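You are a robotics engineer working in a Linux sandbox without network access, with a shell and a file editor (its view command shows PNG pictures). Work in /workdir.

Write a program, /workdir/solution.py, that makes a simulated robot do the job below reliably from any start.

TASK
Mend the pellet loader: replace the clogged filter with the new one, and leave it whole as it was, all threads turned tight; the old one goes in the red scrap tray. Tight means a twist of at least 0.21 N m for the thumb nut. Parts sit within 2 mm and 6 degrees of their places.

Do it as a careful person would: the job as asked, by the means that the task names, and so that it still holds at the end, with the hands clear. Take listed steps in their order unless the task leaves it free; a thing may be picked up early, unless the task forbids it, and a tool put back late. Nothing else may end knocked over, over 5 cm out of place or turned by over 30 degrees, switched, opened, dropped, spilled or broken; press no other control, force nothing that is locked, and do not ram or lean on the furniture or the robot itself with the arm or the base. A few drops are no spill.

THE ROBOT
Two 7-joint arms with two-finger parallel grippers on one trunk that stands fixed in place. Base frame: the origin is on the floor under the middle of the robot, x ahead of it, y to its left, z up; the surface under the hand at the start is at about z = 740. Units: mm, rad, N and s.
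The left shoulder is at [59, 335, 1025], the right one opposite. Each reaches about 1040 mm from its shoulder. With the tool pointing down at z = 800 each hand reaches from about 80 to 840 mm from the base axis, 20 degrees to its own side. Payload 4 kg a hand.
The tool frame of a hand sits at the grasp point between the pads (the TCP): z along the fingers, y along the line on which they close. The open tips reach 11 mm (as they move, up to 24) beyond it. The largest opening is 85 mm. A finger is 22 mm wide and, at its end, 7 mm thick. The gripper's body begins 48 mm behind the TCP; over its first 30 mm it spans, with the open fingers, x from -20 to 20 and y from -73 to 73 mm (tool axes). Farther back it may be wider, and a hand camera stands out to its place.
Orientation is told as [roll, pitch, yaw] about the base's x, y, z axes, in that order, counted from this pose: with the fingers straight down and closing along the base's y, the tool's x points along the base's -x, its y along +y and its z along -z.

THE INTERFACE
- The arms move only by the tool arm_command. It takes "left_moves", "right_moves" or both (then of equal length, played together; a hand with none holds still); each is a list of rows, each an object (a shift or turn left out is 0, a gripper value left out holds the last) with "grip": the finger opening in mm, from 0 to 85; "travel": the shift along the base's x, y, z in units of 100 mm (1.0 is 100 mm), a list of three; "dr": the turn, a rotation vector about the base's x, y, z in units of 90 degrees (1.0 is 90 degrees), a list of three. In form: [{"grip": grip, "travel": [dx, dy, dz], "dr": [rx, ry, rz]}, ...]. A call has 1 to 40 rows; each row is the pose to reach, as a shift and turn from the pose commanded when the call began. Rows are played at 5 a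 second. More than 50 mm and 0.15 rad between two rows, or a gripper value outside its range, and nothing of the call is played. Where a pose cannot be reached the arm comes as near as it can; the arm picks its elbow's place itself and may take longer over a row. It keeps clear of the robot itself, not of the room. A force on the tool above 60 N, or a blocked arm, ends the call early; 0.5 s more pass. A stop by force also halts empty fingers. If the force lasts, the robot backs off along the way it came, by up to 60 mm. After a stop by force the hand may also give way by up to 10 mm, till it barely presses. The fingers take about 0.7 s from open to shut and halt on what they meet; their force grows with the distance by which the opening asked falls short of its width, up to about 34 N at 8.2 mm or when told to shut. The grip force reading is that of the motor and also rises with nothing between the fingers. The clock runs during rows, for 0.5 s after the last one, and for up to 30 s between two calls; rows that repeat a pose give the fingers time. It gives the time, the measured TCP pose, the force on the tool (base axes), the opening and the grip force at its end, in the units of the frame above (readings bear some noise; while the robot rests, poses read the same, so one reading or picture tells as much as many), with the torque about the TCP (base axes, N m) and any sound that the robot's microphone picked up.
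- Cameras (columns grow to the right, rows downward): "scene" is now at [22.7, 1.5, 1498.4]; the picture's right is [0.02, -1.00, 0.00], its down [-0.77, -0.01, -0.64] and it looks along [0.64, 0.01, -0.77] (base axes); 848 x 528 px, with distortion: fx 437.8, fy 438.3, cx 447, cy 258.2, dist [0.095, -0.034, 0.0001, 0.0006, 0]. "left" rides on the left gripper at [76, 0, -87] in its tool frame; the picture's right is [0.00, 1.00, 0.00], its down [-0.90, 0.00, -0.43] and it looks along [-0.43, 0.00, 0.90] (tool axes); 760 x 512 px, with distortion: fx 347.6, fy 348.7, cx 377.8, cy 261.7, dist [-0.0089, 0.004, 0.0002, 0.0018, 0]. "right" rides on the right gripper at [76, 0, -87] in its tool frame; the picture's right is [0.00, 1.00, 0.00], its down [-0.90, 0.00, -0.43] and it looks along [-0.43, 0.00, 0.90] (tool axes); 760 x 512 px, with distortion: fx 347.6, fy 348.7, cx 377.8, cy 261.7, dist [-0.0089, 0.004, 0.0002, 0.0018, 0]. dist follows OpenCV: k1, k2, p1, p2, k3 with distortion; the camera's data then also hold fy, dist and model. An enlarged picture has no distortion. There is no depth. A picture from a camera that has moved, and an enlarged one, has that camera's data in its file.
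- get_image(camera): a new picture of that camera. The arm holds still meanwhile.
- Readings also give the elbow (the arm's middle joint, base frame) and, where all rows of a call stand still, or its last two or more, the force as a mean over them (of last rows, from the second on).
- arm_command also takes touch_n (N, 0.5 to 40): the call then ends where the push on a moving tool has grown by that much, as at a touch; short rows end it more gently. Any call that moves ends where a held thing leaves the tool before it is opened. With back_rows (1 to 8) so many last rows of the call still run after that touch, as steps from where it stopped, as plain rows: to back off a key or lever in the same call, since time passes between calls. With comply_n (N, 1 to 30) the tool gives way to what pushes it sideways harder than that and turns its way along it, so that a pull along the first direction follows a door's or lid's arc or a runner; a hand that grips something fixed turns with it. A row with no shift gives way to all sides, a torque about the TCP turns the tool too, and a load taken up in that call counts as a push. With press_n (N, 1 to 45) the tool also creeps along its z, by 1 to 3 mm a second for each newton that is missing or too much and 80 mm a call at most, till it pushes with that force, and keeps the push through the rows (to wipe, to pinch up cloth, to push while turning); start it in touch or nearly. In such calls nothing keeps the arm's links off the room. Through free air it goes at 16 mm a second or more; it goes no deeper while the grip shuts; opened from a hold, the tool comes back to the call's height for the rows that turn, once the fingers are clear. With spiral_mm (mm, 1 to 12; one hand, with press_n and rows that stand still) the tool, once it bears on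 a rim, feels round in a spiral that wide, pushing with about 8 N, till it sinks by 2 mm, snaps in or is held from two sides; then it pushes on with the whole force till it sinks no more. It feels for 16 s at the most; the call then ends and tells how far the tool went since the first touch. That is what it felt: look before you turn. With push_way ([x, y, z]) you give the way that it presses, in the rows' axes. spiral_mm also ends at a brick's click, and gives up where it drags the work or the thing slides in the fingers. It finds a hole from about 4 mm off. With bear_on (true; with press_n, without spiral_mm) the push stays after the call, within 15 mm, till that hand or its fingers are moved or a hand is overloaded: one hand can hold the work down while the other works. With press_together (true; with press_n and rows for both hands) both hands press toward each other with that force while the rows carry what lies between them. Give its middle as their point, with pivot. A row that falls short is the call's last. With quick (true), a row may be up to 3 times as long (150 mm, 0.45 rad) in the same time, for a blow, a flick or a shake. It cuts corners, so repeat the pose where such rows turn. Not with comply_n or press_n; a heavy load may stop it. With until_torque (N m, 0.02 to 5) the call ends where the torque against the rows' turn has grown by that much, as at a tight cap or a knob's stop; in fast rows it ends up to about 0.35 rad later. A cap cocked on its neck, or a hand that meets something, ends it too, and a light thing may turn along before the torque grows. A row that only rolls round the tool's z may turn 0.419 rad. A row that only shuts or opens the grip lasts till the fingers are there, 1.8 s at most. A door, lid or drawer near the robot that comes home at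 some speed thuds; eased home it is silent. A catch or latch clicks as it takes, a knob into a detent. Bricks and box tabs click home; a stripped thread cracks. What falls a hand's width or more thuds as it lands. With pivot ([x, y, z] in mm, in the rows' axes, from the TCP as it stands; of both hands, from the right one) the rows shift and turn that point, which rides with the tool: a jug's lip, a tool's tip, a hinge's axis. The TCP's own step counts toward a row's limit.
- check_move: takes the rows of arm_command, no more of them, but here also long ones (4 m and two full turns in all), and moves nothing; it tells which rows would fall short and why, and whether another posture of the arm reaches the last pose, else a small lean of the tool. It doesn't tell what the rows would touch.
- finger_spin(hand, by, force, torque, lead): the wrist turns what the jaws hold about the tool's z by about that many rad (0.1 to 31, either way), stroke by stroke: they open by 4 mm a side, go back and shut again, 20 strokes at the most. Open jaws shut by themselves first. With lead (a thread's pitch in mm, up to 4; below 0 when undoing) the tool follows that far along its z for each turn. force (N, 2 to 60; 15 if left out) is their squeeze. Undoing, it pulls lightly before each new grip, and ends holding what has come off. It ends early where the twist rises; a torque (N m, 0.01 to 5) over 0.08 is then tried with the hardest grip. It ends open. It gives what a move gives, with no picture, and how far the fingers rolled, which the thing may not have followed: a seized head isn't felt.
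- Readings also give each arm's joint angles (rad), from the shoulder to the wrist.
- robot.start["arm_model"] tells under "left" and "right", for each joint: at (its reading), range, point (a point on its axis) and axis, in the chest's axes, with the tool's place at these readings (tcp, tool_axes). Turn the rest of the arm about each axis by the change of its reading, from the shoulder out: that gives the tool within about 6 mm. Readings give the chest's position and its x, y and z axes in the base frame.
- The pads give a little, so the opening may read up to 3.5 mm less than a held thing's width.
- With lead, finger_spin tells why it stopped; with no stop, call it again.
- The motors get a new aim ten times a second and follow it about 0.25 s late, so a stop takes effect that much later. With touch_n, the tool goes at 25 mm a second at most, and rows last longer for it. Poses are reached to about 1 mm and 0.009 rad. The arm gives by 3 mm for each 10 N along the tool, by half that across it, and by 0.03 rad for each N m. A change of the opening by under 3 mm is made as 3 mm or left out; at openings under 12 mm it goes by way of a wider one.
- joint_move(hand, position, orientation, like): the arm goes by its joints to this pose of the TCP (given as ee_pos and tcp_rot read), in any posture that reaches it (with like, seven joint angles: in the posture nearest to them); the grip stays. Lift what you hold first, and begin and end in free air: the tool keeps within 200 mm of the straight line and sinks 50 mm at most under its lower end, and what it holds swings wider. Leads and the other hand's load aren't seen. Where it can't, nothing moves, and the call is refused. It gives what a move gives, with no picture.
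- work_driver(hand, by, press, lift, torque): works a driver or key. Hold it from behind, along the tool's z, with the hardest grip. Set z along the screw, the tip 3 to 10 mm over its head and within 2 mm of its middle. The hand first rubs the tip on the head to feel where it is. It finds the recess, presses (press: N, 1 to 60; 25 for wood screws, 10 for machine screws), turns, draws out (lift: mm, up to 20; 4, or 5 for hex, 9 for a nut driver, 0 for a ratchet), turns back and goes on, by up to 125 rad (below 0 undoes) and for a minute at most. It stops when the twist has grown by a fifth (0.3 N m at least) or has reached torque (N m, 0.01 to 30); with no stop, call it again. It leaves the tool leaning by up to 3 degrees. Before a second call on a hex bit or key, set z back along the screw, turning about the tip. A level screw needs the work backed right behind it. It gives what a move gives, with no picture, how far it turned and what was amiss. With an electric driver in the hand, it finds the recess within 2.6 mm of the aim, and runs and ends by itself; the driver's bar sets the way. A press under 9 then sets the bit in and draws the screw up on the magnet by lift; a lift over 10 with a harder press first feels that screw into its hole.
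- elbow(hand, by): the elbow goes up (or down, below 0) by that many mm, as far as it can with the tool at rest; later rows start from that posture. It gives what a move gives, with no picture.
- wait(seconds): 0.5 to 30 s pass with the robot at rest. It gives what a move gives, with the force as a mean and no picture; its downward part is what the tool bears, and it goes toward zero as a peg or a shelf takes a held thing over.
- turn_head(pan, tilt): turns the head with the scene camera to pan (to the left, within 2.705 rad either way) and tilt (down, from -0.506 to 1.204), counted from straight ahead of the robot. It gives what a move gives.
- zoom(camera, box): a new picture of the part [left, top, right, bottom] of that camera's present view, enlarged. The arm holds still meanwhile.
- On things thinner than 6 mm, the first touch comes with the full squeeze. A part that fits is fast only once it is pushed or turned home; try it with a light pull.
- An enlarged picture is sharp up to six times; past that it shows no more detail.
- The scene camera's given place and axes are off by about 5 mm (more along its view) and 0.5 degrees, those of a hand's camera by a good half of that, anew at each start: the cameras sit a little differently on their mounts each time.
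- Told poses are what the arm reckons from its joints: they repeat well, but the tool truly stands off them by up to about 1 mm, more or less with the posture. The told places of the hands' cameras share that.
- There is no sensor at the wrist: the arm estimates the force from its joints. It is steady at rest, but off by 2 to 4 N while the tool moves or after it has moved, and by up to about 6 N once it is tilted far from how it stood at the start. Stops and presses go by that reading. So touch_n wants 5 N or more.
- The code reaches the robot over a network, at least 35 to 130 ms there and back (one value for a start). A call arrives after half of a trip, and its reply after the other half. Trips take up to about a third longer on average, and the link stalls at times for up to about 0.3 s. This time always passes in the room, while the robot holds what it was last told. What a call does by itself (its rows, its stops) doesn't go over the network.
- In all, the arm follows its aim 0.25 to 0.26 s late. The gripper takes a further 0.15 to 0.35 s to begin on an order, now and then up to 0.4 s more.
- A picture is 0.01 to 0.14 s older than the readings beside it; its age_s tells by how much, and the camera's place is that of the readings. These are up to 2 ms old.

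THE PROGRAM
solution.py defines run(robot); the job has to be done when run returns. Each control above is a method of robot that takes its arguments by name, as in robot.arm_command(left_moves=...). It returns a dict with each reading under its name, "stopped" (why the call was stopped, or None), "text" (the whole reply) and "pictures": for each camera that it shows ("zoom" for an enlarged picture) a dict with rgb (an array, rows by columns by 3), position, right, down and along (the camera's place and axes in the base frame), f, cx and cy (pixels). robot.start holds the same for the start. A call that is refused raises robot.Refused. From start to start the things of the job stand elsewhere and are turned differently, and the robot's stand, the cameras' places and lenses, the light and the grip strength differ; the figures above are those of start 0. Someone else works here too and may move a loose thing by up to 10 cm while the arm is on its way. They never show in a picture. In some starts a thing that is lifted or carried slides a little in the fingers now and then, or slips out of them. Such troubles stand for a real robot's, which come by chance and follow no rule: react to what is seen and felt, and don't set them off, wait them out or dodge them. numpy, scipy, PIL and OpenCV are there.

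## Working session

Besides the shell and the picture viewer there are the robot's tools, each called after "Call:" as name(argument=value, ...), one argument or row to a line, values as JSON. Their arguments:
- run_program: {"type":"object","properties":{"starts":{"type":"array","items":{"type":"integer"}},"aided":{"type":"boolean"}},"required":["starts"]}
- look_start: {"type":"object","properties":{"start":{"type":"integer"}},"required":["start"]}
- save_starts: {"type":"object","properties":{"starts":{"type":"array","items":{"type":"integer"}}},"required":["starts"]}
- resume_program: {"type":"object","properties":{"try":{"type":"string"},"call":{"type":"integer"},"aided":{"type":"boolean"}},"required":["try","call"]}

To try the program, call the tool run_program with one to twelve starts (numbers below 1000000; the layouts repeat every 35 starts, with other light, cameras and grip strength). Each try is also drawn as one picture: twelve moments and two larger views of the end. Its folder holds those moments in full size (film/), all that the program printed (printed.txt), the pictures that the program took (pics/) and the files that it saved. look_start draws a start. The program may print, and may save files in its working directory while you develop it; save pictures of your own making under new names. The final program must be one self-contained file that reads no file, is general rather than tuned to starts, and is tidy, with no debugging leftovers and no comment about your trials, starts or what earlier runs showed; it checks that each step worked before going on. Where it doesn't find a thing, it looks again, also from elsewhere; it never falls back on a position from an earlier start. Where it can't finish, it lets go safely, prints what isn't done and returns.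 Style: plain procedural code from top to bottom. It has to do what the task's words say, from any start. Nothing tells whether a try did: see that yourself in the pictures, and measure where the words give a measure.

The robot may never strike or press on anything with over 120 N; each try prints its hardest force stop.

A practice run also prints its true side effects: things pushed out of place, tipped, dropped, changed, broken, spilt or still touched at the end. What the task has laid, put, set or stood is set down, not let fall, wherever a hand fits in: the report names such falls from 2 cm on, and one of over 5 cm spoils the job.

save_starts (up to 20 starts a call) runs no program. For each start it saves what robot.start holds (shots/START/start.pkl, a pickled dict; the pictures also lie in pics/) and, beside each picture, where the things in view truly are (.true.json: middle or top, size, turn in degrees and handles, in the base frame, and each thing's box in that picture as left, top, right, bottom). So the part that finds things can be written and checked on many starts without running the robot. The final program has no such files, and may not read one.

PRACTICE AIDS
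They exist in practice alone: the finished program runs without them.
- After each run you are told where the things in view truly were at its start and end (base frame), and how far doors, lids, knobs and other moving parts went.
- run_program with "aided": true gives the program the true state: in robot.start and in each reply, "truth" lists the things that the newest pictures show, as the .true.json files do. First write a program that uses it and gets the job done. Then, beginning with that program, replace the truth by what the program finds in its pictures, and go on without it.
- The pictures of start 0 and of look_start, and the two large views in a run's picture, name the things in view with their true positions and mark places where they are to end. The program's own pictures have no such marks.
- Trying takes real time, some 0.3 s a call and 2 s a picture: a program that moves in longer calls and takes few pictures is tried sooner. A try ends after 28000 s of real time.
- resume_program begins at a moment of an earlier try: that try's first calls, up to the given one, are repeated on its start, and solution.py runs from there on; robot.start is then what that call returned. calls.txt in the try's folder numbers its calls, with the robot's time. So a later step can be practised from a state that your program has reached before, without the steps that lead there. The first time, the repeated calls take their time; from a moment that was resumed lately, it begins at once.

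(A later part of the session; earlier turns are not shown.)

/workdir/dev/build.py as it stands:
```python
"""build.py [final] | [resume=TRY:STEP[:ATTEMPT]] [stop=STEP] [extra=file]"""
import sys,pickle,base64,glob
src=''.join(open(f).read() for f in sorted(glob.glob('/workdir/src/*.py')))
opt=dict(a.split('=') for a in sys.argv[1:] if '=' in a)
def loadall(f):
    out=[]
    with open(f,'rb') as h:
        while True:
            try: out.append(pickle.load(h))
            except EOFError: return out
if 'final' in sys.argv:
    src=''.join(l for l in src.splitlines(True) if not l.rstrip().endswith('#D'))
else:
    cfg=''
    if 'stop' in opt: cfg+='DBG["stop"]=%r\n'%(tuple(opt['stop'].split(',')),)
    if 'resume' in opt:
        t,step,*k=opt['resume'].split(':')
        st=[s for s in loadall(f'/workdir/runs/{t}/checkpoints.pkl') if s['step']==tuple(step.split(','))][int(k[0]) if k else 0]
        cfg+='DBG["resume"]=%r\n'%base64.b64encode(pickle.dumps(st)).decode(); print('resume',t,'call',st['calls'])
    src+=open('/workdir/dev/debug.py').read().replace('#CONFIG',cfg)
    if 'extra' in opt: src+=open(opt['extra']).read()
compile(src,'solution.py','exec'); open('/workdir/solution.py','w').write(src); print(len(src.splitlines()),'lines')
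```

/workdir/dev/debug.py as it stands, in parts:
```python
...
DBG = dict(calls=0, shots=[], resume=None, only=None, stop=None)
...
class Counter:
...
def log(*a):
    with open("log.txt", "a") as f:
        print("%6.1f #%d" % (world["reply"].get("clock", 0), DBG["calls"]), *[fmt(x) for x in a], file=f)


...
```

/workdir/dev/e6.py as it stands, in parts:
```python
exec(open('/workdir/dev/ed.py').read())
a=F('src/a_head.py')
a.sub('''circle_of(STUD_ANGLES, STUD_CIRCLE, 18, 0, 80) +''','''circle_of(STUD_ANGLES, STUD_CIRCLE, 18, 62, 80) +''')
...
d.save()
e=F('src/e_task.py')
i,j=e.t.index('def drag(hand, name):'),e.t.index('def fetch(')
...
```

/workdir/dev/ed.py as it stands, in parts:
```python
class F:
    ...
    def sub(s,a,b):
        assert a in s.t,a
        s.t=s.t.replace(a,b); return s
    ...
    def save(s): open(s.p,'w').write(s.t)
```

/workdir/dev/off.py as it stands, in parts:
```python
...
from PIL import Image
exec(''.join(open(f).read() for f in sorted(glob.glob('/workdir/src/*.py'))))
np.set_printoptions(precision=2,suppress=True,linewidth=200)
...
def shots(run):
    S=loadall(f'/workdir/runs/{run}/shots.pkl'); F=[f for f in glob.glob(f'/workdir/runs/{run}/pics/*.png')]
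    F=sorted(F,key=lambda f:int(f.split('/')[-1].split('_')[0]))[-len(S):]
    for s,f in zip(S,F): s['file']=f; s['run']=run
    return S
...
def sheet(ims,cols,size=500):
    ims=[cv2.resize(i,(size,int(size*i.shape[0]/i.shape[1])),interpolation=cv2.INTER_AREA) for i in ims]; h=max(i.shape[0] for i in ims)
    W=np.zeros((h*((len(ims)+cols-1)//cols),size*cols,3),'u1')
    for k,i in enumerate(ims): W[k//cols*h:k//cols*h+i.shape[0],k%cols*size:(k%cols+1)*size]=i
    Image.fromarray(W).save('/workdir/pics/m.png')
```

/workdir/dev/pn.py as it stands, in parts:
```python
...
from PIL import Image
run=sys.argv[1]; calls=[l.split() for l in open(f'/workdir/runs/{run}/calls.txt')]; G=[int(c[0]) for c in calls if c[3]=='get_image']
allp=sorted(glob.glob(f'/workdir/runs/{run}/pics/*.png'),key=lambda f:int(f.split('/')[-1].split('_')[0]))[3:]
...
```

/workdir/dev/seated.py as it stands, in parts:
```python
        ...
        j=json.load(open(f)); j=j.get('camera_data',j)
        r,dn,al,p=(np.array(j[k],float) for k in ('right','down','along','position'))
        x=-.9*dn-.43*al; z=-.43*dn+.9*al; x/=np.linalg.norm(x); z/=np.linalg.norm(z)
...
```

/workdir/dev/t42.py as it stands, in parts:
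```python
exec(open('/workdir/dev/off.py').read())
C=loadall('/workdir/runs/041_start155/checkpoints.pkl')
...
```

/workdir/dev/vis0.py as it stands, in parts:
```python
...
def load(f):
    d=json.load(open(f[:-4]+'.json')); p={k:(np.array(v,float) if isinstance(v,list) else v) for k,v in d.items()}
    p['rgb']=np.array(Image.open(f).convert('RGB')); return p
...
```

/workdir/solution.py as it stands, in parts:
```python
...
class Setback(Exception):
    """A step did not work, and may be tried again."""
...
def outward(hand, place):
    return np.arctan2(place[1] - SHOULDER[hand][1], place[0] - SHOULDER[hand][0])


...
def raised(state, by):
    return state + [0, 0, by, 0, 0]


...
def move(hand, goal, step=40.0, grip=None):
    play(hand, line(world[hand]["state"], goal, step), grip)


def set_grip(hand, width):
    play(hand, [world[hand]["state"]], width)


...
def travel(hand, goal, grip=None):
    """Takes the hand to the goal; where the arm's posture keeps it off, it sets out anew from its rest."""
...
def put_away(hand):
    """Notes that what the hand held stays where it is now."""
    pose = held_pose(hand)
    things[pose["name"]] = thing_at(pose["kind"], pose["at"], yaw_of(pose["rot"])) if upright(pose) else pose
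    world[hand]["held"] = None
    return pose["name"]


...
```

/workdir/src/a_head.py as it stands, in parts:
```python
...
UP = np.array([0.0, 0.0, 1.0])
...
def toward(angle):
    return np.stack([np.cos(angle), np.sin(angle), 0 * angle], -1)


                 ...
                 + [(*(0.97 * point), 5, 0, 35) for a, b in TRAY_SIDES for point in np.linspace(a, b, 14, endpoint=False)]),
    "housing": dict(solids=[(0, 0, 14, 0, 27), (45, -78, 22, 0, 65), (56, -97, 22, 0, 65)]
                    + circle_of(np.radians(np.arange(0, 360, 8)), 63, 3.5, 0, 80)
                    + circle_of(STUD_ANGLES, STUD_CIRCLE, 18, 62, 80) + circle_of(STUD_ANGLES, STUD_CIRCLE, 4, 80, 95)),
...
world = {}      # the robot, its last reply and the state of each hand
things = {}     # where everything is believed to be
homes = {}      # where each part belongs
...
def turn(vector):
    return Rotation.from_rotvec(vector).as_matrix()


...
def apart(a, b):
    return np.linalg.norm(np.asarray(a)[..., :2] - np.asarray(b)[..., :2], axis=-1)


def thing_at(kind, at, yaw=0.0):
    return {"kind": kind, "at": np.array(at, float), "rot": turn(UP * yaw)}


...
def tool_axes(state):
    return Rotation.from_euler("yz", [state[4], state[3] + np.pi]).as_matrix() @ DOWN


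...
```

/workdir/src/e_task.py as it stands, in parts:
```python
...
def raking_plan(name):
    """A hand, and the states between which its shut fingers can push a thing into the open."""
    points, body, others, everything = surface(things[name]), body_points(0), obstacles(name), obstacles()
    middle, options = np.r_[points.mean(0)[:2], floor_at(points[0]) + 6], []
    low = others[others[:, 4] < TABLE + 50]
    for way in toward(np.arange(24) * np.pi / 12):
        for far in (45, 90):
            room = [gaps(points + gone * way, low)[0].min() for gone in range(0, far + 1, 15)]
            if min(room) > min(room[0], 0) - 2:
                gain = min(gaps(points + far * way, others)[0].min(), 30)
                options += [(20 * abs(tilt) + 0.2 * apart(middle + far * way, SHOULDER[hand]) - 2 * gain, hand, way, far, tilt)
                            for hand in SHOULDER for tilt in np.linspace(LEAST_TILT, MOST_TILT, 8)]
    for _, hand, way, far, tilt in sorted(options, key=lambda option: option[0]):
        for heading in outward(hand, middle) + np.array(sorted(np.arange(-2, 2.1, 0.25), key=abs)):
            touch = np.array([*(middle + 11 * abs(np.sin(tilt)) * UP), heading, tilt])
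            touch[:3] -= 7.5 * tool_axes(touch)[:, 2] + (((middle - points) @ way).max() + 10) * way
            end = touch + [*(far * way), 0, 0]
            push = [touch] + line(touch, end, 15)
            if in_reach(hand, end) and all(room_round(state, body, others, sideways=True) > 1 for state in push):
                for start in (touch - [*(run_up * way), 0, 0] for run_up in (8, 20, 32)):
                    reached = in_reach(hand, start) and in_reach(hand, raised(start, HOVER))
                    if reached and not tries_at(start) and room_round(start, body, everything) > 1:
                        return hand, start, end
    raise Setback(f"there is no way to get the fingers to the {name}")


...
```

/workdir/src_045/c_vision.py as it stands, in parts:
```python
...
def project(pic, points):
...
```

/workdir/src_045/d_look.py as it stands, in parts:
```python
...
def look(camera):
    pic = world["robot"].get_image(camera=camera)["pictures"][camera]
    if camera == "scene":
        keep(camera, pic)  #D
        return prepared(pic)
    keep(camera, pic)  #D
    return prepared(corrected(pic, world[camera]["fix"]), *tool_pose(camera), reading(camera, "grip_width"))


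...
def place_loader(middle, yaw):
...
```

View /workdir/runs/046_start517/film.png

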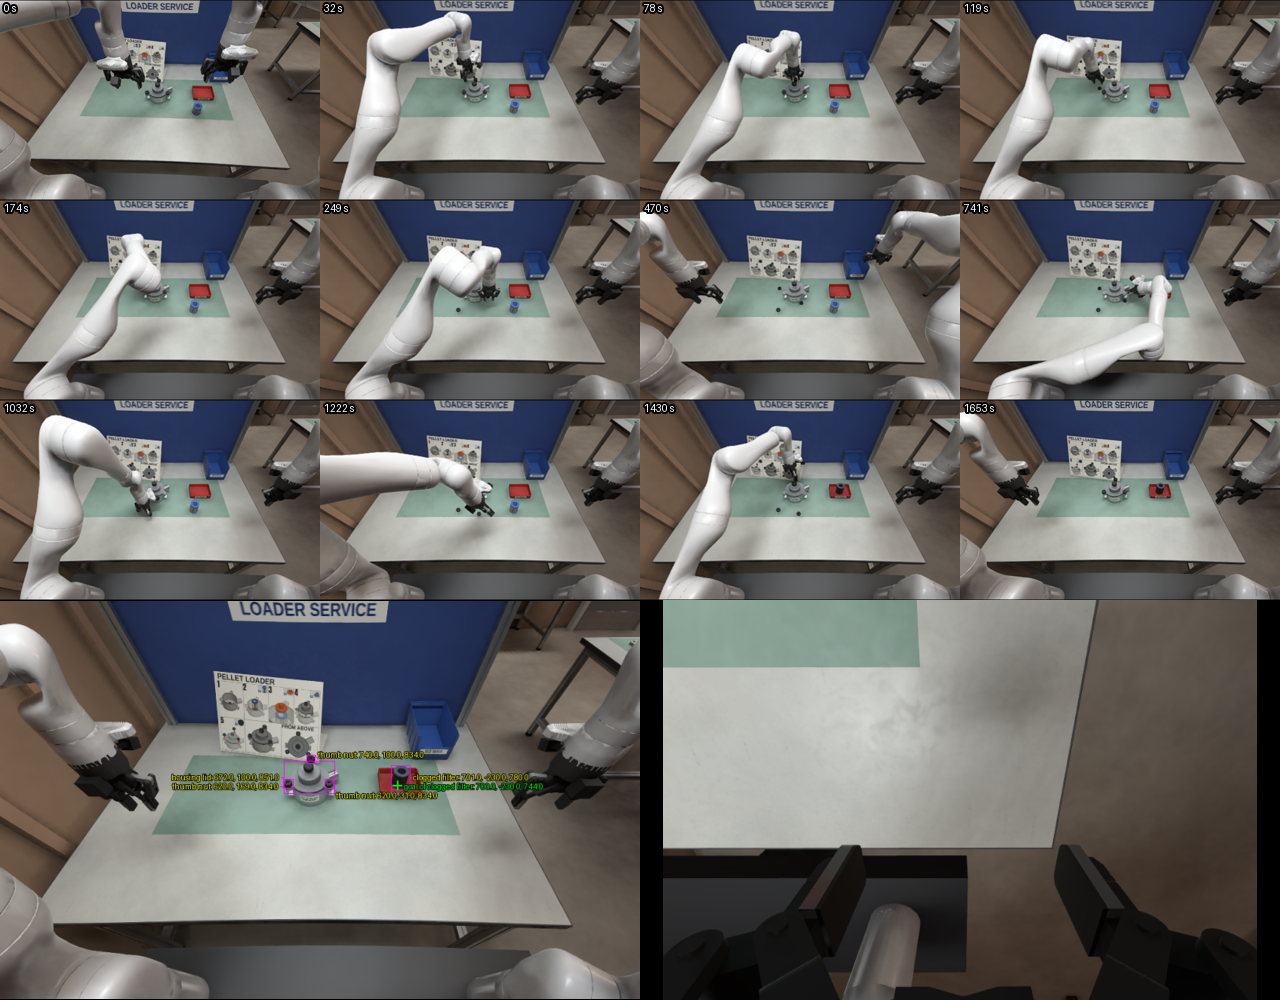

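```bash
cd /workdir && cat > dev/t45.py <<'E'
import glob,json,sys,numpy as np,cv2
from PIL import Image
exec(open('/workdir/dev/off.py').read())
run,t0,t1=sys.argv[1],float(sys.argv[2]),float(sys.argv[3]); P=np.array(eval(sys.argv[4]),float)
calls=[l.split() for l in open(f'/workdir/runs/{run}/calls.txt')]; G=[(int(c[0]),float(c[1])) for c in calls if c[3]=='get_image']
allp=sorted(glob.glob(f'/workdir/runs/{run}/pics/*.png'),key=lambda f:int(f.split('/')[-1].split('_')[0]))[3:]
print(len(G),len(allp)); ims=[]; last=-99
for (n,t),f in zip(G,allp):
    if not t0<=t<=t1: continue
    j={k:(np.array(v) if isinstance(v,list) else v) for k,v in json.load(open(f[:-4]+'.json')).items()}
    first=t-last>6; last=t
    if not first: continue
    u=project(j,P).astype(int); im=np.array(Image.open(f).convert('RGB')); h=150
    x=np.clip(u[0]-h,0,760-2*h); y=np.clip(u[1]-h,0,512-2*h); im=np.ascontiguousarray((255*(im[y:y+2*h,x:x+2*h]/255.)**.65).astype('u1'))
    cv2.putText(im,'%d %.0fs %s z%.0f'%(n,t,f.split('_')[-1][0],j['position'][2]),(3,16),0,.55,(255,0,255),2); ims.append(im)
print(len(ims)); sheet(ims[:35],7,240)
E
python3 dev/t45.py 046_start517 236 1300 "[610,30,750]"
```

```text
171 171
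34
```

View /workdir/pics/m.png

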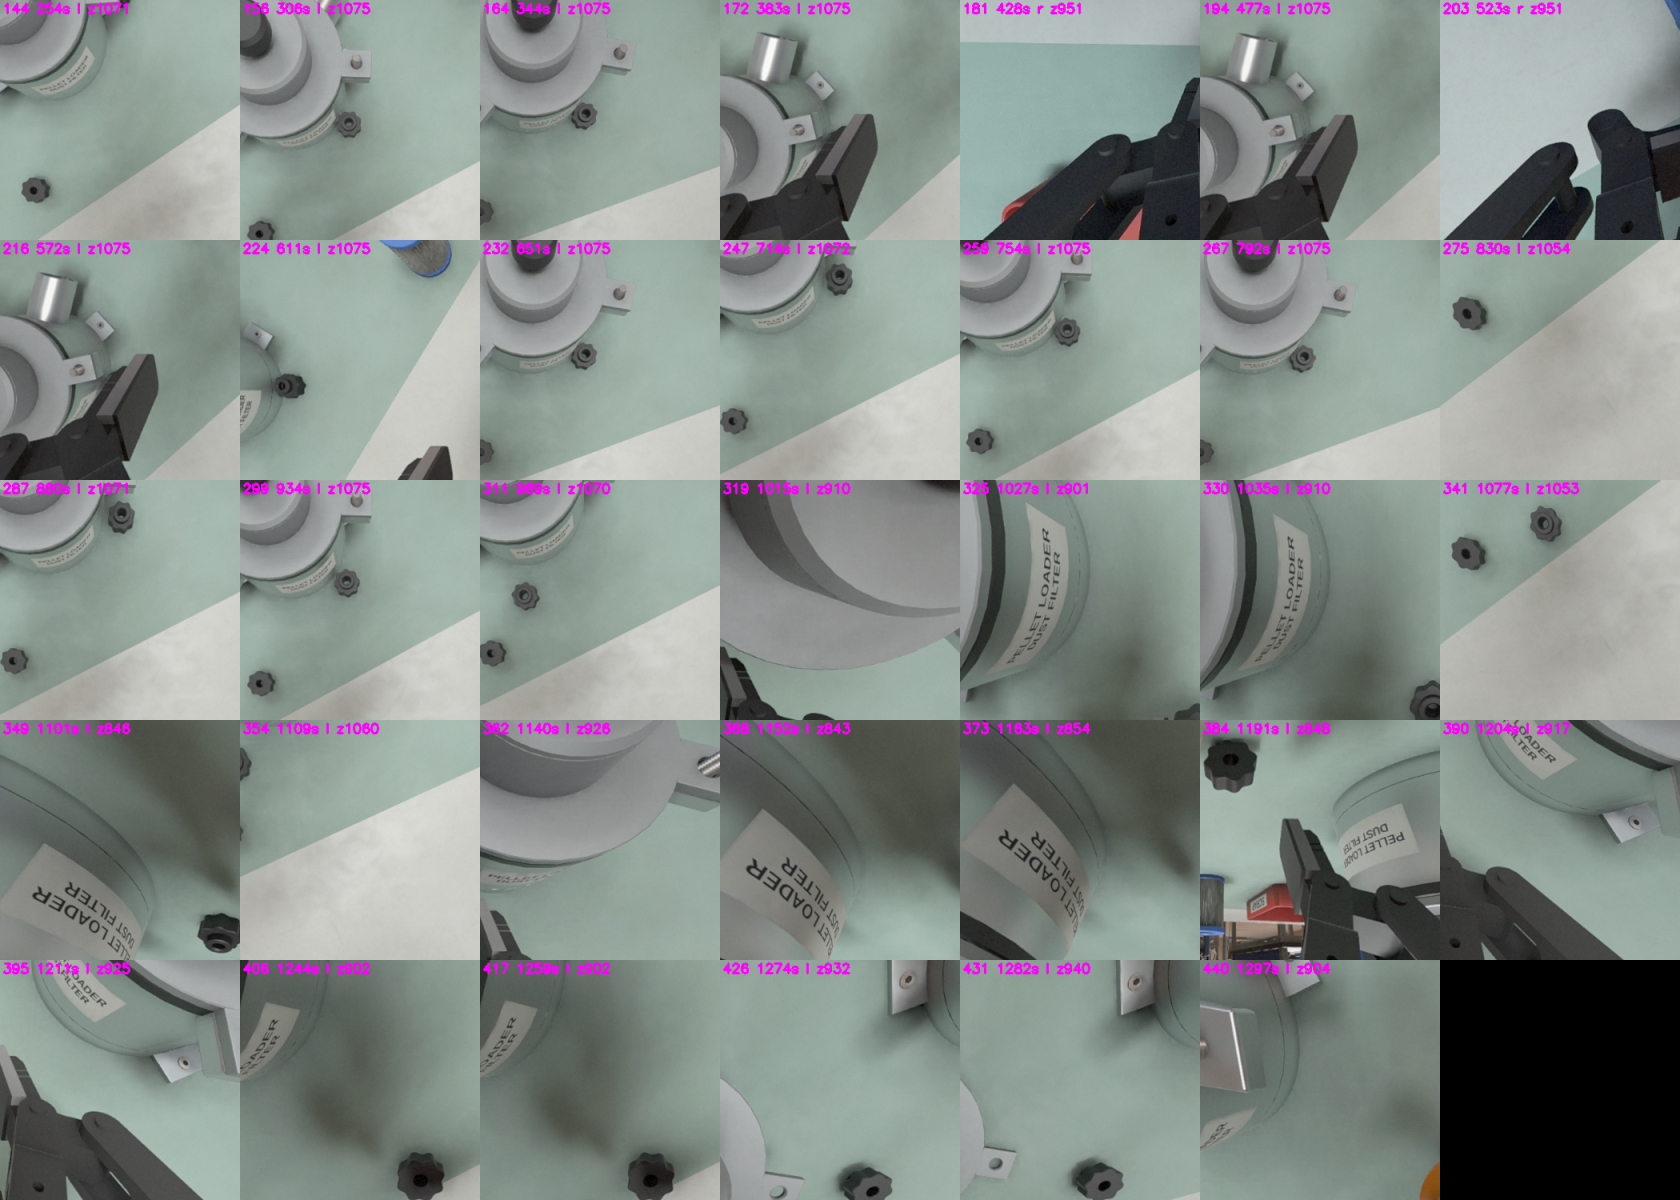

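View /workdir/pics/seated046.png

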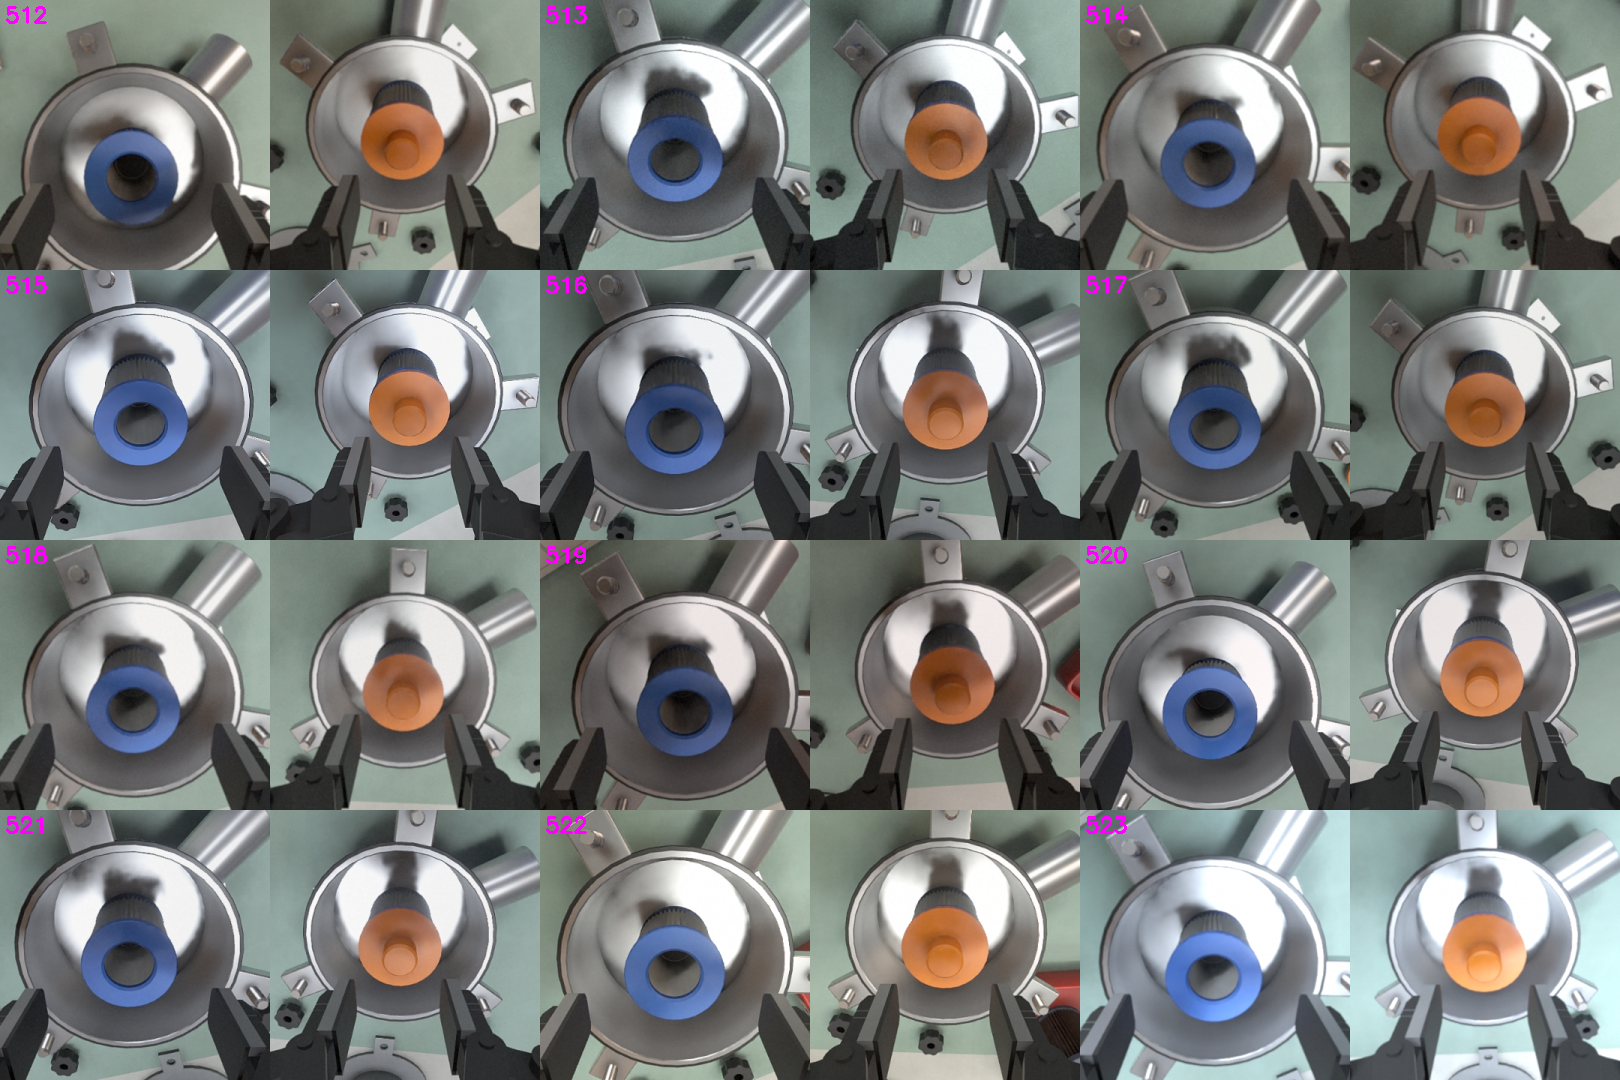

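```bash
cd /workdir && python3 - <<'E'
import sys; sys.path.insert(0,'dev')
from ed import F
f=F('src/e_task.py')
f.sub("touch[:3] -= 7.5 * tool_axes(touch)[:, 2] +","touch[:3] -= 4 * tool_axes(touch)[:, 2] +")
f.save()
f=F('src/a_head.py')
f.sub('''(56, -97, 22, 0, 65)]
''','''(56, -97, 22, 0, 65), (0, 74, 12, 0, 4), (0, -74, 12, 0, 4)]
''')
f.save()
E
cat > dev/t46.py <<'E'
exec(open('/workdir/dev/off.py').read())
world.update(tried=[],blocked=[])
for cx,cy in ((660,100),(710,150)):
    things.clear(); homes.clear(); place_loader([cx,cy],0); things['tray']=thing_at('tray',[cx+40,cy-330,740],np.pi/2); L=things['housing']['at']
    del things['nut 2']; row=''
    for a in range(105,270,15):
        t=thing_at('nut',L+80*toward(np.radians(a))+18*UP,0); t['rot']=turn(np.array([np.pi,0,0])); things['nut 3']=t
        try: h,s,e=raking_plan('nut 3'); c='%s%.1f>%d/%d'%(h[0],s[4],(np.degrees(np.arctan2(*(e-s)[1::-1]))-a+180)%360-180,apart(e,s))
        except Setback: c='--'
        row+=' %d:%s'%(a,c)
    print(cx,cy,row,flush=True)
E
(python3 dev/t46.py > /tmp/new.txt &  sed 's#/workdir/src/#/workdir/src_045/#' dev/off.py > /tmp/off45.py; sed 's#/workdir/dev/off.py#/tmp/off45.py#' dev/t46.py > /tmp/t46.py; timeout 550 python3 /tmp/t46.py > /tmp/old.txt; wait); echo old; cat /tmp/old.txt; echo new; cat /tmp/new.txt
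```

```text
old
660 100  105:l0.6>75/110 120:l0.8>75/109 135:l0.8>90/121 150:l0.6>-74/109 165:l0.4>90/98 180:l0.6>-75/109 195:l0.4>-89/98 210:r0.6>74/121 225:l0.8>-90/121 240:l0.8>-90/109 255:l0.8>-90/97
710 150  105:l-0.6>75/110 120:l0.8>75/122 135:l0.8>90/121 150:l0.6>-74/110 165:l0.4>90/98 180:l0.6>-75/110 195:l0.4>-89/98 210:l0.6>75/98 225:l0.8>-90/121 240:l0.8>-90/121 255:r0.8>-90/97
new
660 100  105:l0.8>90/97 120:l0.8>75/122 135:l0.8>89/122 150:l0.6>-90/98 165:l0.4>90/98 180:l0.8>-75/65 195:l0.6>-89/98 210:r0.6>90/98 225:r0.8>-90/121 240:r0.8>-90/109 255:r0.8>-105/52
710 150  105:l0.8>90/53 120:l0.8>90/121 135:l0.8>89/122 150:l0.6>-90/98 165:l0.6>90/98 180:l0.8>75/65 195:l0.6>-89/98 210:l0.6>90/98 225:l0.8>-90/121 240:r0.8>-90/109 255:r0.8>-105/52
```

```bash
cd /workdir && cat > dev/wall_exp.py <<'E'


_park, _rake, _search = park, rake, search


def park(hand):
    if not DBG.get("dropped"):
        DBG["dropped"] = 1
        rng = np.random.default_rng(int(abs(world["left"]["fix"][0]) * 1e6))
        spot = things["housing"]["at"] + 85 * toward(np.radians(rng.uniform(150, 218)))
        state = np.array([*spot[:2], 866, outward(hand, spot) + rng.uniform(-1.2, 1.2), rng.uniform(-0.3, 0.4)])
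        travel(hand, raised(state, 5))
        move(hand, state)
        name = put_away(hand)
        set_grip(hand, 50)
        log("DROP", state)
        things[name]["lost"] = True
        raise Setback("dropped on purpose")
    return _park(hand)


def limited(key, most):
    DBG[key] = DBG.get(key, 0) + 1
    if DBG[key] > most:
        DBG["tries"] = 0
        raise Setback("too many " + key)


def rake(name):
    limited("rakes", 4)
    return _rake(name)


def search(name):
    limited("searches", 10)
    return _search(name)


def begin(robot, steps):
    world["robot"] = Counter(robot)
    return steps[:5] + [(remove, "nut 3")]
E
python3 dev/build.py extra=dev/wall_exp.py
```

```text
1790 lines
```

Call:
run_program(
  starts=[600,601,602,603,604,605,606,607,608,609,610,611],
  aided=true,
)

```text
start 600: the program ran to its end; ended at 267 s after 133 calls; force stops 0; side effects: none; picture: runs/047_start600/film.png
truly, at the start (base frame, mm): new filter middle [681.0, 316.0, 776.0], turned -44.0 degrees; housing lid middle [723.0, 150.0, 851.0], turned -90.0 degrees; thumb nut middle [790.0, 150.0, 834.0], turned -90.0 degrees; thumb nut middle [670.0, 219.0, 834.0], turned -90.0 degrees; thumb nut middle [670.0, 81.0, 834.0], turned -90.0 degrees; red scrap tray top [638.0, -54.0, 744.0], turned -10.0 degrees; scrap tray middle [638.0, -54.0, 757.0], turned -10.0 degrees
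truly, at the end (base frame, mm): new filter middle [681.0, 316.0, 776.0], turned -44.0 degrees; housing lid middle [723.0, 150.0, 851.0], turned -90.0 degrees; thumb nut middle [790.0, 150.0, 834.0], turned -90.0 degrees; thumb nut middle [670.0, 219.0, 834.0], turned -90.0 degrees; thumb nut middle [541.0, 140.0, 749.0], turned -121.0 degrees; red scrap tray top [638.0, -54.0, 744.0], turned -10.0 degrees
remove nut 3: dropped on purpose
The new filter is in, the loader is closed and tight, and the clogged filter is in the tray.

start 601: the program ran to its end; ended at 266 s after 134 calls; force stops 0; side effects: none; picture: runs/047_start601/film.png
truly, at the start (base frame, mm): new filter middle [692.0, 46.0, 776.0], turned 135.0 degrees; housing lid middle [673.0, 200.0, 851.0], turned -90.0 degrees; thumb nut middle [740.0, 200.0, 834.0], turned -90.0 degrees; thumb nut middle [620.0, 270.0, 834.0], turned -90.0 degrees; thumb nut middle [620.0, 131.0, 834.0], turned -90.0 degrees; red scrap tray top [700.0, -130.0, 744.0], turned -90.0 degrees
truly, at the end (base frame, mm): new filter middle [692.0, 46.0, 776.0], turned 135.0 degrees; housing lid middle [673.0, 200.0, 851.0], turned -90.0 degrees; thumb nut middle [740.0, 200.0, 834.0], turned -90.0 degrees; thumb nut middle [620.0, 270.0, 834.0], turned -90.0 degrees; thumb nut middle [651.0, 471.0, 749.0], turned -115.0 degrees; red scrap tray top [700.0, -130.0, 744.0], turned -90.0 degrees
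remove nut 3: dropped on purpose
The new filter is in, the loader is closed and tight, and the clogged filter is in the tray.

start 602: the program ran to its end; ended at 250 s after 110 calls; force stops 0; side effects: none; picture: runs/047_start602/film.png
truly, at the start (base frame, mm): new filter middle [576.0, -176.0, 776.0], turned -130.0 degrees; housing lid middle [673.0, 0.0, 851.0], turned -90.0 degrees; thumb nut middle [740.0, 0.0, 834.0], turned -90.0 degrees; thumb nut middle [620.0, 70.0, 834.0], turned -90.0 degrees; thumb nut middle [620.0, -69.0, 834.0], turned -90.0 degrees; red scrap tray top [700.0, -330.0, 744.0], turned -90.0 degrees
truly, at the end (base frame, mm): new filter middle [576.0, -176.0, 776.0], turned -130.0 degrees; housing lid middle [673.0, 0.0, 851.0], turned -90.0 degrees; thumb nut middle [740.0, 0.0, 834.0], turned -90.0 degrees; thumb nut middle [620.0, 70.0, 834.0], turned -90.0 degrees; thumb nut middle [520.0, -49.0, 749.0], turned 105.0 degrees; red scrap tray top [700.0, -330.0, 744.0], turned -90.0 degrees; scrap tray middle [700.0, -330.0, 757.0], turned -90.0 degrees
remove nut 3: dropped on purpose
The new filter is in, the loader is closed and tight, and the clogged filter is in the tray.

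start 603: the program ran to its end; ended at 148 s after 79 calls; force stops 0; side effects: none; picture: runs/047_start603/film.png
truly, at the start (base frame, mm): new filter middle [555.0, 8.0, 776.0], turned -176.0 degrees; housing lid middle [673.0, 100.0, 851.0], turned -90.0 degrees; thumb nut middle [740.0, 100.0, 834.0], turned -90.0 degrees; thumb nut middle [620.0, 170.0, 834.0], turned -90.0 degrees; thumb nut middle [620.0, 31.0, 834.0], turned -90.0 degrees; red scrap tray top [606.0, -183.0, 744.0], turned 5.0 degrees
truly, at the end (base frame, mm): new filter middle [555.0, 8.0, 776.0], turned -176.0 degrees; housing lid middle [673.0, 100.0, 851.0], turned -90.0 degrees; thumb nut middle [740.0, 100.0, 834.0], turned -90.0 degrees; thumb nut middle [620.0, 170.0, 834.0], turned -90.0 degrees; thumb nut middle [431.0, 190.0, 749.0], turned -136.0 degrees; red scrap tray top [606.0, -183.0, 744.0], turned 5.0 degrees; scrap tray middle [606.0, -183.0, 757.0], turned 5.0 degrees
remove nut 3: dropped on purpose
The new filter is in, the loader is closed and tight, and the clogged filter is in the tray.

start 604: the program ran to its end; ended at 530 s after 180 calls; force stops 0; side effects: none; picture: runs/047_start604/film.png
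truly, at the start (base frame, mm): new filter middle [568.0, 157.0, 776.0], turned -133.0 degrees; housing lid middle [723.0, 150.0, 851.0], turned -90.0 degrees; thumb nut middle [790.0, 150.0, 834.0], turned -90.0 degrees; thumb nut middle [670.0, 219.0, 834.0], turned -90.0 degrees; thumb nut middle [670.0, 81.0, 834.0], turned -90.0 degrees; red scrap tray top [573.0, -109.0, 744.0], turned -118.0 degrees
truly, at the end (base frame, mm): new filter middle [568.0, 157.0, 776.0], turned -133.0 degrees; housing lid middle [723.0, 150.0, 851.0], turned -90.0 degrees; thumb nut middle [790.0, 150.0, 834.0], turned -90.0 degrees; thumb nut middle [670.0, 219.0, 834.0], turned -90.0 degrees; thumb nut middle [623.0, 144.0, 749.0], turned -43.0 degrees; red scrap tray top [573.0, -109.0, 744.0], turned -118.0 degrees
remove nut 3: dropped on purpose
remove nut 3: the nut 3 could not be gripped
remove nut 3: too many searches
remove nut 3: debug abort
remove nut 3: debug abort
remove nut 3: debug abort
Not done (giving up): remove nut 3

start 605: the program ran to its end; ended at 257 s after 88 calls; force stops 0; side effects: none; picture: runs/047_start605/film.png
truly, at the start (base frame, mm): new filter middle [566.0, 119.0, 776.0], turned -61.0 degrees; housing lid middle [723.0, 150.0, 851.0], turned -90.0 degrees; thumb nut middle [790.0, 150.0, 834.0], turned -90.0 degrees; thumb nut middle [670.0, 219.0, 834.0], turned -90.0 degrees; thumb nut middle [670.0, 81.0, 834.0], turned -90.0 degrees; red scrap tray top [750.0, -180.0, 744.0], turned -90.0 degrees
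truly, at the end (base frame, mm): new filter middle [566.0, 119.0, 776.0], turned -61.0 degrees; housing lid middle [723.0, 150.0, 851.0], turned -90.0 degrees; thumb nut middle [790.0, 150.0, 834.0], turned -90.0 degrees; thumb nut middle [670.0, 219.0, 834.0], turned -90.0 degrees; thumb nut middle [630.0, 169.0, 749.0], turned 148.0 degrees; red scrap tray top [750.0, -180.0, 744.0], turned -90.0 degrees
remove nut 3: dropped on purpose
remove nut 3: there is no way to get the fingers to the nut 3
remove nut 3: there is no way to get the fingers to the nut 3
remove nut 3: there is no way to get the fingers to the nut 3
remove nut 3: debug abort
remove nut 3: debug abort
Not done (giving up): remove nut 3

start 606: the program ran to its end; ended at 243 s after 123 calls; force stops 0; side effects: none; picture: runs/047_start606/film.png
truly, at the start (base frame, mm): new filter middle [747.0, -46.0, 776.0], turned 175.0 degrees; housing lid middle [673.0, 100.0, 851.0], turned -90.0 degrees; thumb nut middle [740.0, 100.0, 834.0], turned -90.0 degrees; thumb nut middle [620.0, 170.0, 834.0], turned -90.0 degrees; thumb nut middle [620.0, 31.0, 834.0], turned -90.0 degrees; red scrap tray top [618.0, -165.0, 744.0], turned 100.0 degrees; scrap tray middle [618.0, -165.0, 757.0], turned 100.0 degrees
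truly, at the end (base frame, mm): new filter middle [747.0, -46.0, 776.0], turned 175.0 degrees; housing lid middle [673.0, 100.0, 851.0], turned -90.0 degrees; thumb nut middle [740.0, 100.0, 834.0], turned -90.0 degrees; thumb nut middle [620.0, 170.0, 834.0], turned -90.0 degrees; thumb nut middle [520.0, 10.0, 749.0], turned 134.0 degrees; red scrap tray top [618.0, -165.0, 744.0], turned 100.0 degrees; scrap tray middle [618.0, -165.0, 757.0], turned 100.0 degrees
remove nut 3: dropped on purpose
The new filter is in, the loader is closed and tight, and the clogged filter is in the tray.

start 607: the program ran to its end; ended at 244 s after 123 calls; force stops 0; side effects: none; picture: runs/047_start607/film.png
truly, at the start (base frame, mm): new filter middle [582.0, 196.0, 776.0], turned 74.0 degrees; housing lid middle [723.0, 150.0, 851.0], turned -90.0 degrees; thumb nut middle [790.0, 150.0, 834.0], turned -90.0 degrees; thumb nut middle [670.0, 220.0, 834.0], turned -90.0 degrees; thumb nut middle [670.0, 81.0, 834.0], turned -90.0 degrees; red scrap tray top [750.0, -180.0, 744.0], turned -90.0 degrees
truly, at the end (base frame, mm): new filter middle [582.0, 197.0, 776.0], turned 74.0 degrees; housing lid middle [723.0, 150.0, 851.0], turned -90.0 degrees; thumb nut middle [790.0, 150.0, 834.0], turned -90.0 degrees; thumb nut middle [670.0, 220.0, 834.0], turned -90.0 degrees; thumb nut middle [510.0, 80.0, 749.0], turned 43.0 degrees; red scrap tray top [750.0, -180.0, 744.0], turned -90.0 degrees
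remove nut 3: dropped on purpose
The new filter is in, the loader is closed and tight, and the clogged filter is in the tray.

start 608: the program ran to its end; ended at 246 s after 123 calls; force stops 0; side effects: none; picture: runs/047_start608/film.png
truly, at the start (base frame, mm): new filter middle [696.0, -62.0, 776.0], turned -112.0 degrees; housing lid middle [673.0, 100.0, 851.0], turned -90.0 degrees; thumb nut middle [740.0, 100.0, 834.0], turned -90.0 degrees; thumb nut middle [620.0, 169.0, 834.0], turned -90.0 degrees; thumb nut middle [620.0, 31.0, 834.0], turned -90.0 degrees; red scrap tray top [700.0, -230.0, 744.0], turned -90.0 degrees
truly, at the end (base frame, mm): new filter middle [696.0, -62.0, 776.0], turned -112.0 degrees; housing lid middle [673.0, 100.0, 851.0], turned -90.0 degrees; thumb nut middle [740.0, 100.0, 834.0], turned -90.0 degrees; thumb nut middle [620.0, 169.0, 834.0], turned -90.0 degrees; thumb nut middle [590.0, -71.0, 749.0], turned -117.0 degrees; red scrap tray top [700.0, -230.0, 744.0], turned -90.0 degrees
remove nut 3: dropped on purpose
The new filter is in, the loader is closed and tight, and the clogged filter is in the tray.

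start 609: the program ran to its end; ended at 246 s after 129 calls; force stops 0; side effects: none; picture: runs/047_start609/film.png
truly, at the start (base frame, mm): new filter middle [714.0, -60.0, 776.0], turned 164.0 degrees; housing lid middle [673.0, 100.0, 851.0], turned -90.0 degrees; thumb nut middle [740.0, 100.0, 834.0], turned -90.0 degrees; thumb nut middle [620.0, 170.0, 834.0], turned -90.0 degrees; thumb nut middle [620.0, 31.0, 834.0], turned -90.0 degrees; red scrap tray top [700.0, -230.0, 744.0], turned -90.0 degrees; scrap tray middle [700.0, -230.0, 757.0], turned -90.0 degrees
truly, at the end (base frame, mm): new filter middle [714.0, -60.0, 776.0], turned 164.0 degrees; housing lid middle [673.0, 100.0, 851.0], turned -90.0 degrees; thumb nut middle [740.0, 100.0, 834.0], turned -90.0 degrees; thumb nut middle [620.0, 170.0, 834.0], turned -90.0 degrees; thumb nut middle [570.0, 280.0, 749.0], turned -150.0 degrees; red scrap tray top [700.0, -230.0, 744.0], turned -90.0 degrees
remove nut 3: dropped on purpose
The new filter is in, the loader is closed and tight, and the clogged filter is in the tray.

start 610: the program ran to its end; ended at 158 s after 85 calls; force stops 0; side effects: none; picture: runs/047_start610/film.png
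truly, at the start (base frame, mm): new filter middle [607.0, -86.0, 776.0], turned 168.0 degrees; housing lid middle [673.0, 100.0, 851.0], turned -90.0 degrees; thumb nut middle [740.0, 100.0, 834.0], turned -90.0 degrees; thumb nut middle [620.0, 170.0, 834.0], turned -90.0 degrees; thumb nut middle [620.0, 31.0, 834.0], turned -90.0 degrees; red scrap tray top [700.0, -230.0, 744.0], turned -90.0 degrees
truly, at the end (base frame, mm): new filter middle [607.0, -86.0, 776.0], turned 168.0 degrees; housing lid middle [673.0, 100.0, 851.0], turned -90.0 degrees; thumb nut middle [740.0, 100.0, 834.0], turned -90.0 degrees; thumb nut middle [620.0, 170.0, 834.0], turned -90.0 degrees; thumb nut middle [480.0, 119.0, 749.0], turned -91.0 degrees; red scrap tray top [700.0, -230.0, 744.0], turned -90.0 degrees
remove nut 3: dropped on purpose
The new filter is in, the loader is closed and tight, and the clogged filter is in the tray.

start 611: the program ran to its end; ended at 582 s after 169 calls; force stops 0; side effects: none; picture: runs/047_start611/film.png
truly, at the start (base frame, mm): new filter middle [514.0, 40.0, 776.0], turned 3.0 degrees; housing lid middle [673.0, 0.0, 851.0], turned -90.0 degrees; thumb nut middle [740.0, 0.0, 834.0], turned -90.0 degrees; thumb nut middle [620.0, 69.0, 834.0], turned -90.0 degrees; thumb nut middle [620.0, -69.0, 834.0], turned -90.0 degrees; red scrap tray top [559.0, -279.0, 744.0], turned 24.0 degrees; scrap tray middle [559.0, -279.0, 757.0], turned 24.0 degrees
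truly, at the end (base frame, mm): new filter middle [504.0, 39.0, 776.0], turned 9.0 degrees; housing lid middle [673.0, 0.0, 851.0], turned -90.0 degrees; thumb nut middle [740.0, 0.0, 834.0], turned -90.0 degrees; thumb nut middle [620.0, 69.0, 834.0], turned -90.0 degrees; thumb nut middle [547.0, 33.0, 749.0], turned -80.0 degrees; red scrap tray top [559.0, -279.0, 744.0], turned 24.0 degrees; scrap tray middle [559.0, -279.0, 757.0], turned 24.0 degrees
remove nut 3: dropped on purpose
remove nut 3: the nut 3 could not be gripped
remove nut 3: too many searches
remove nut 3: debug abort
remove nut 3: debug abort
remove nut 3: debug abort
Not done (giving up): remove nut 3
```

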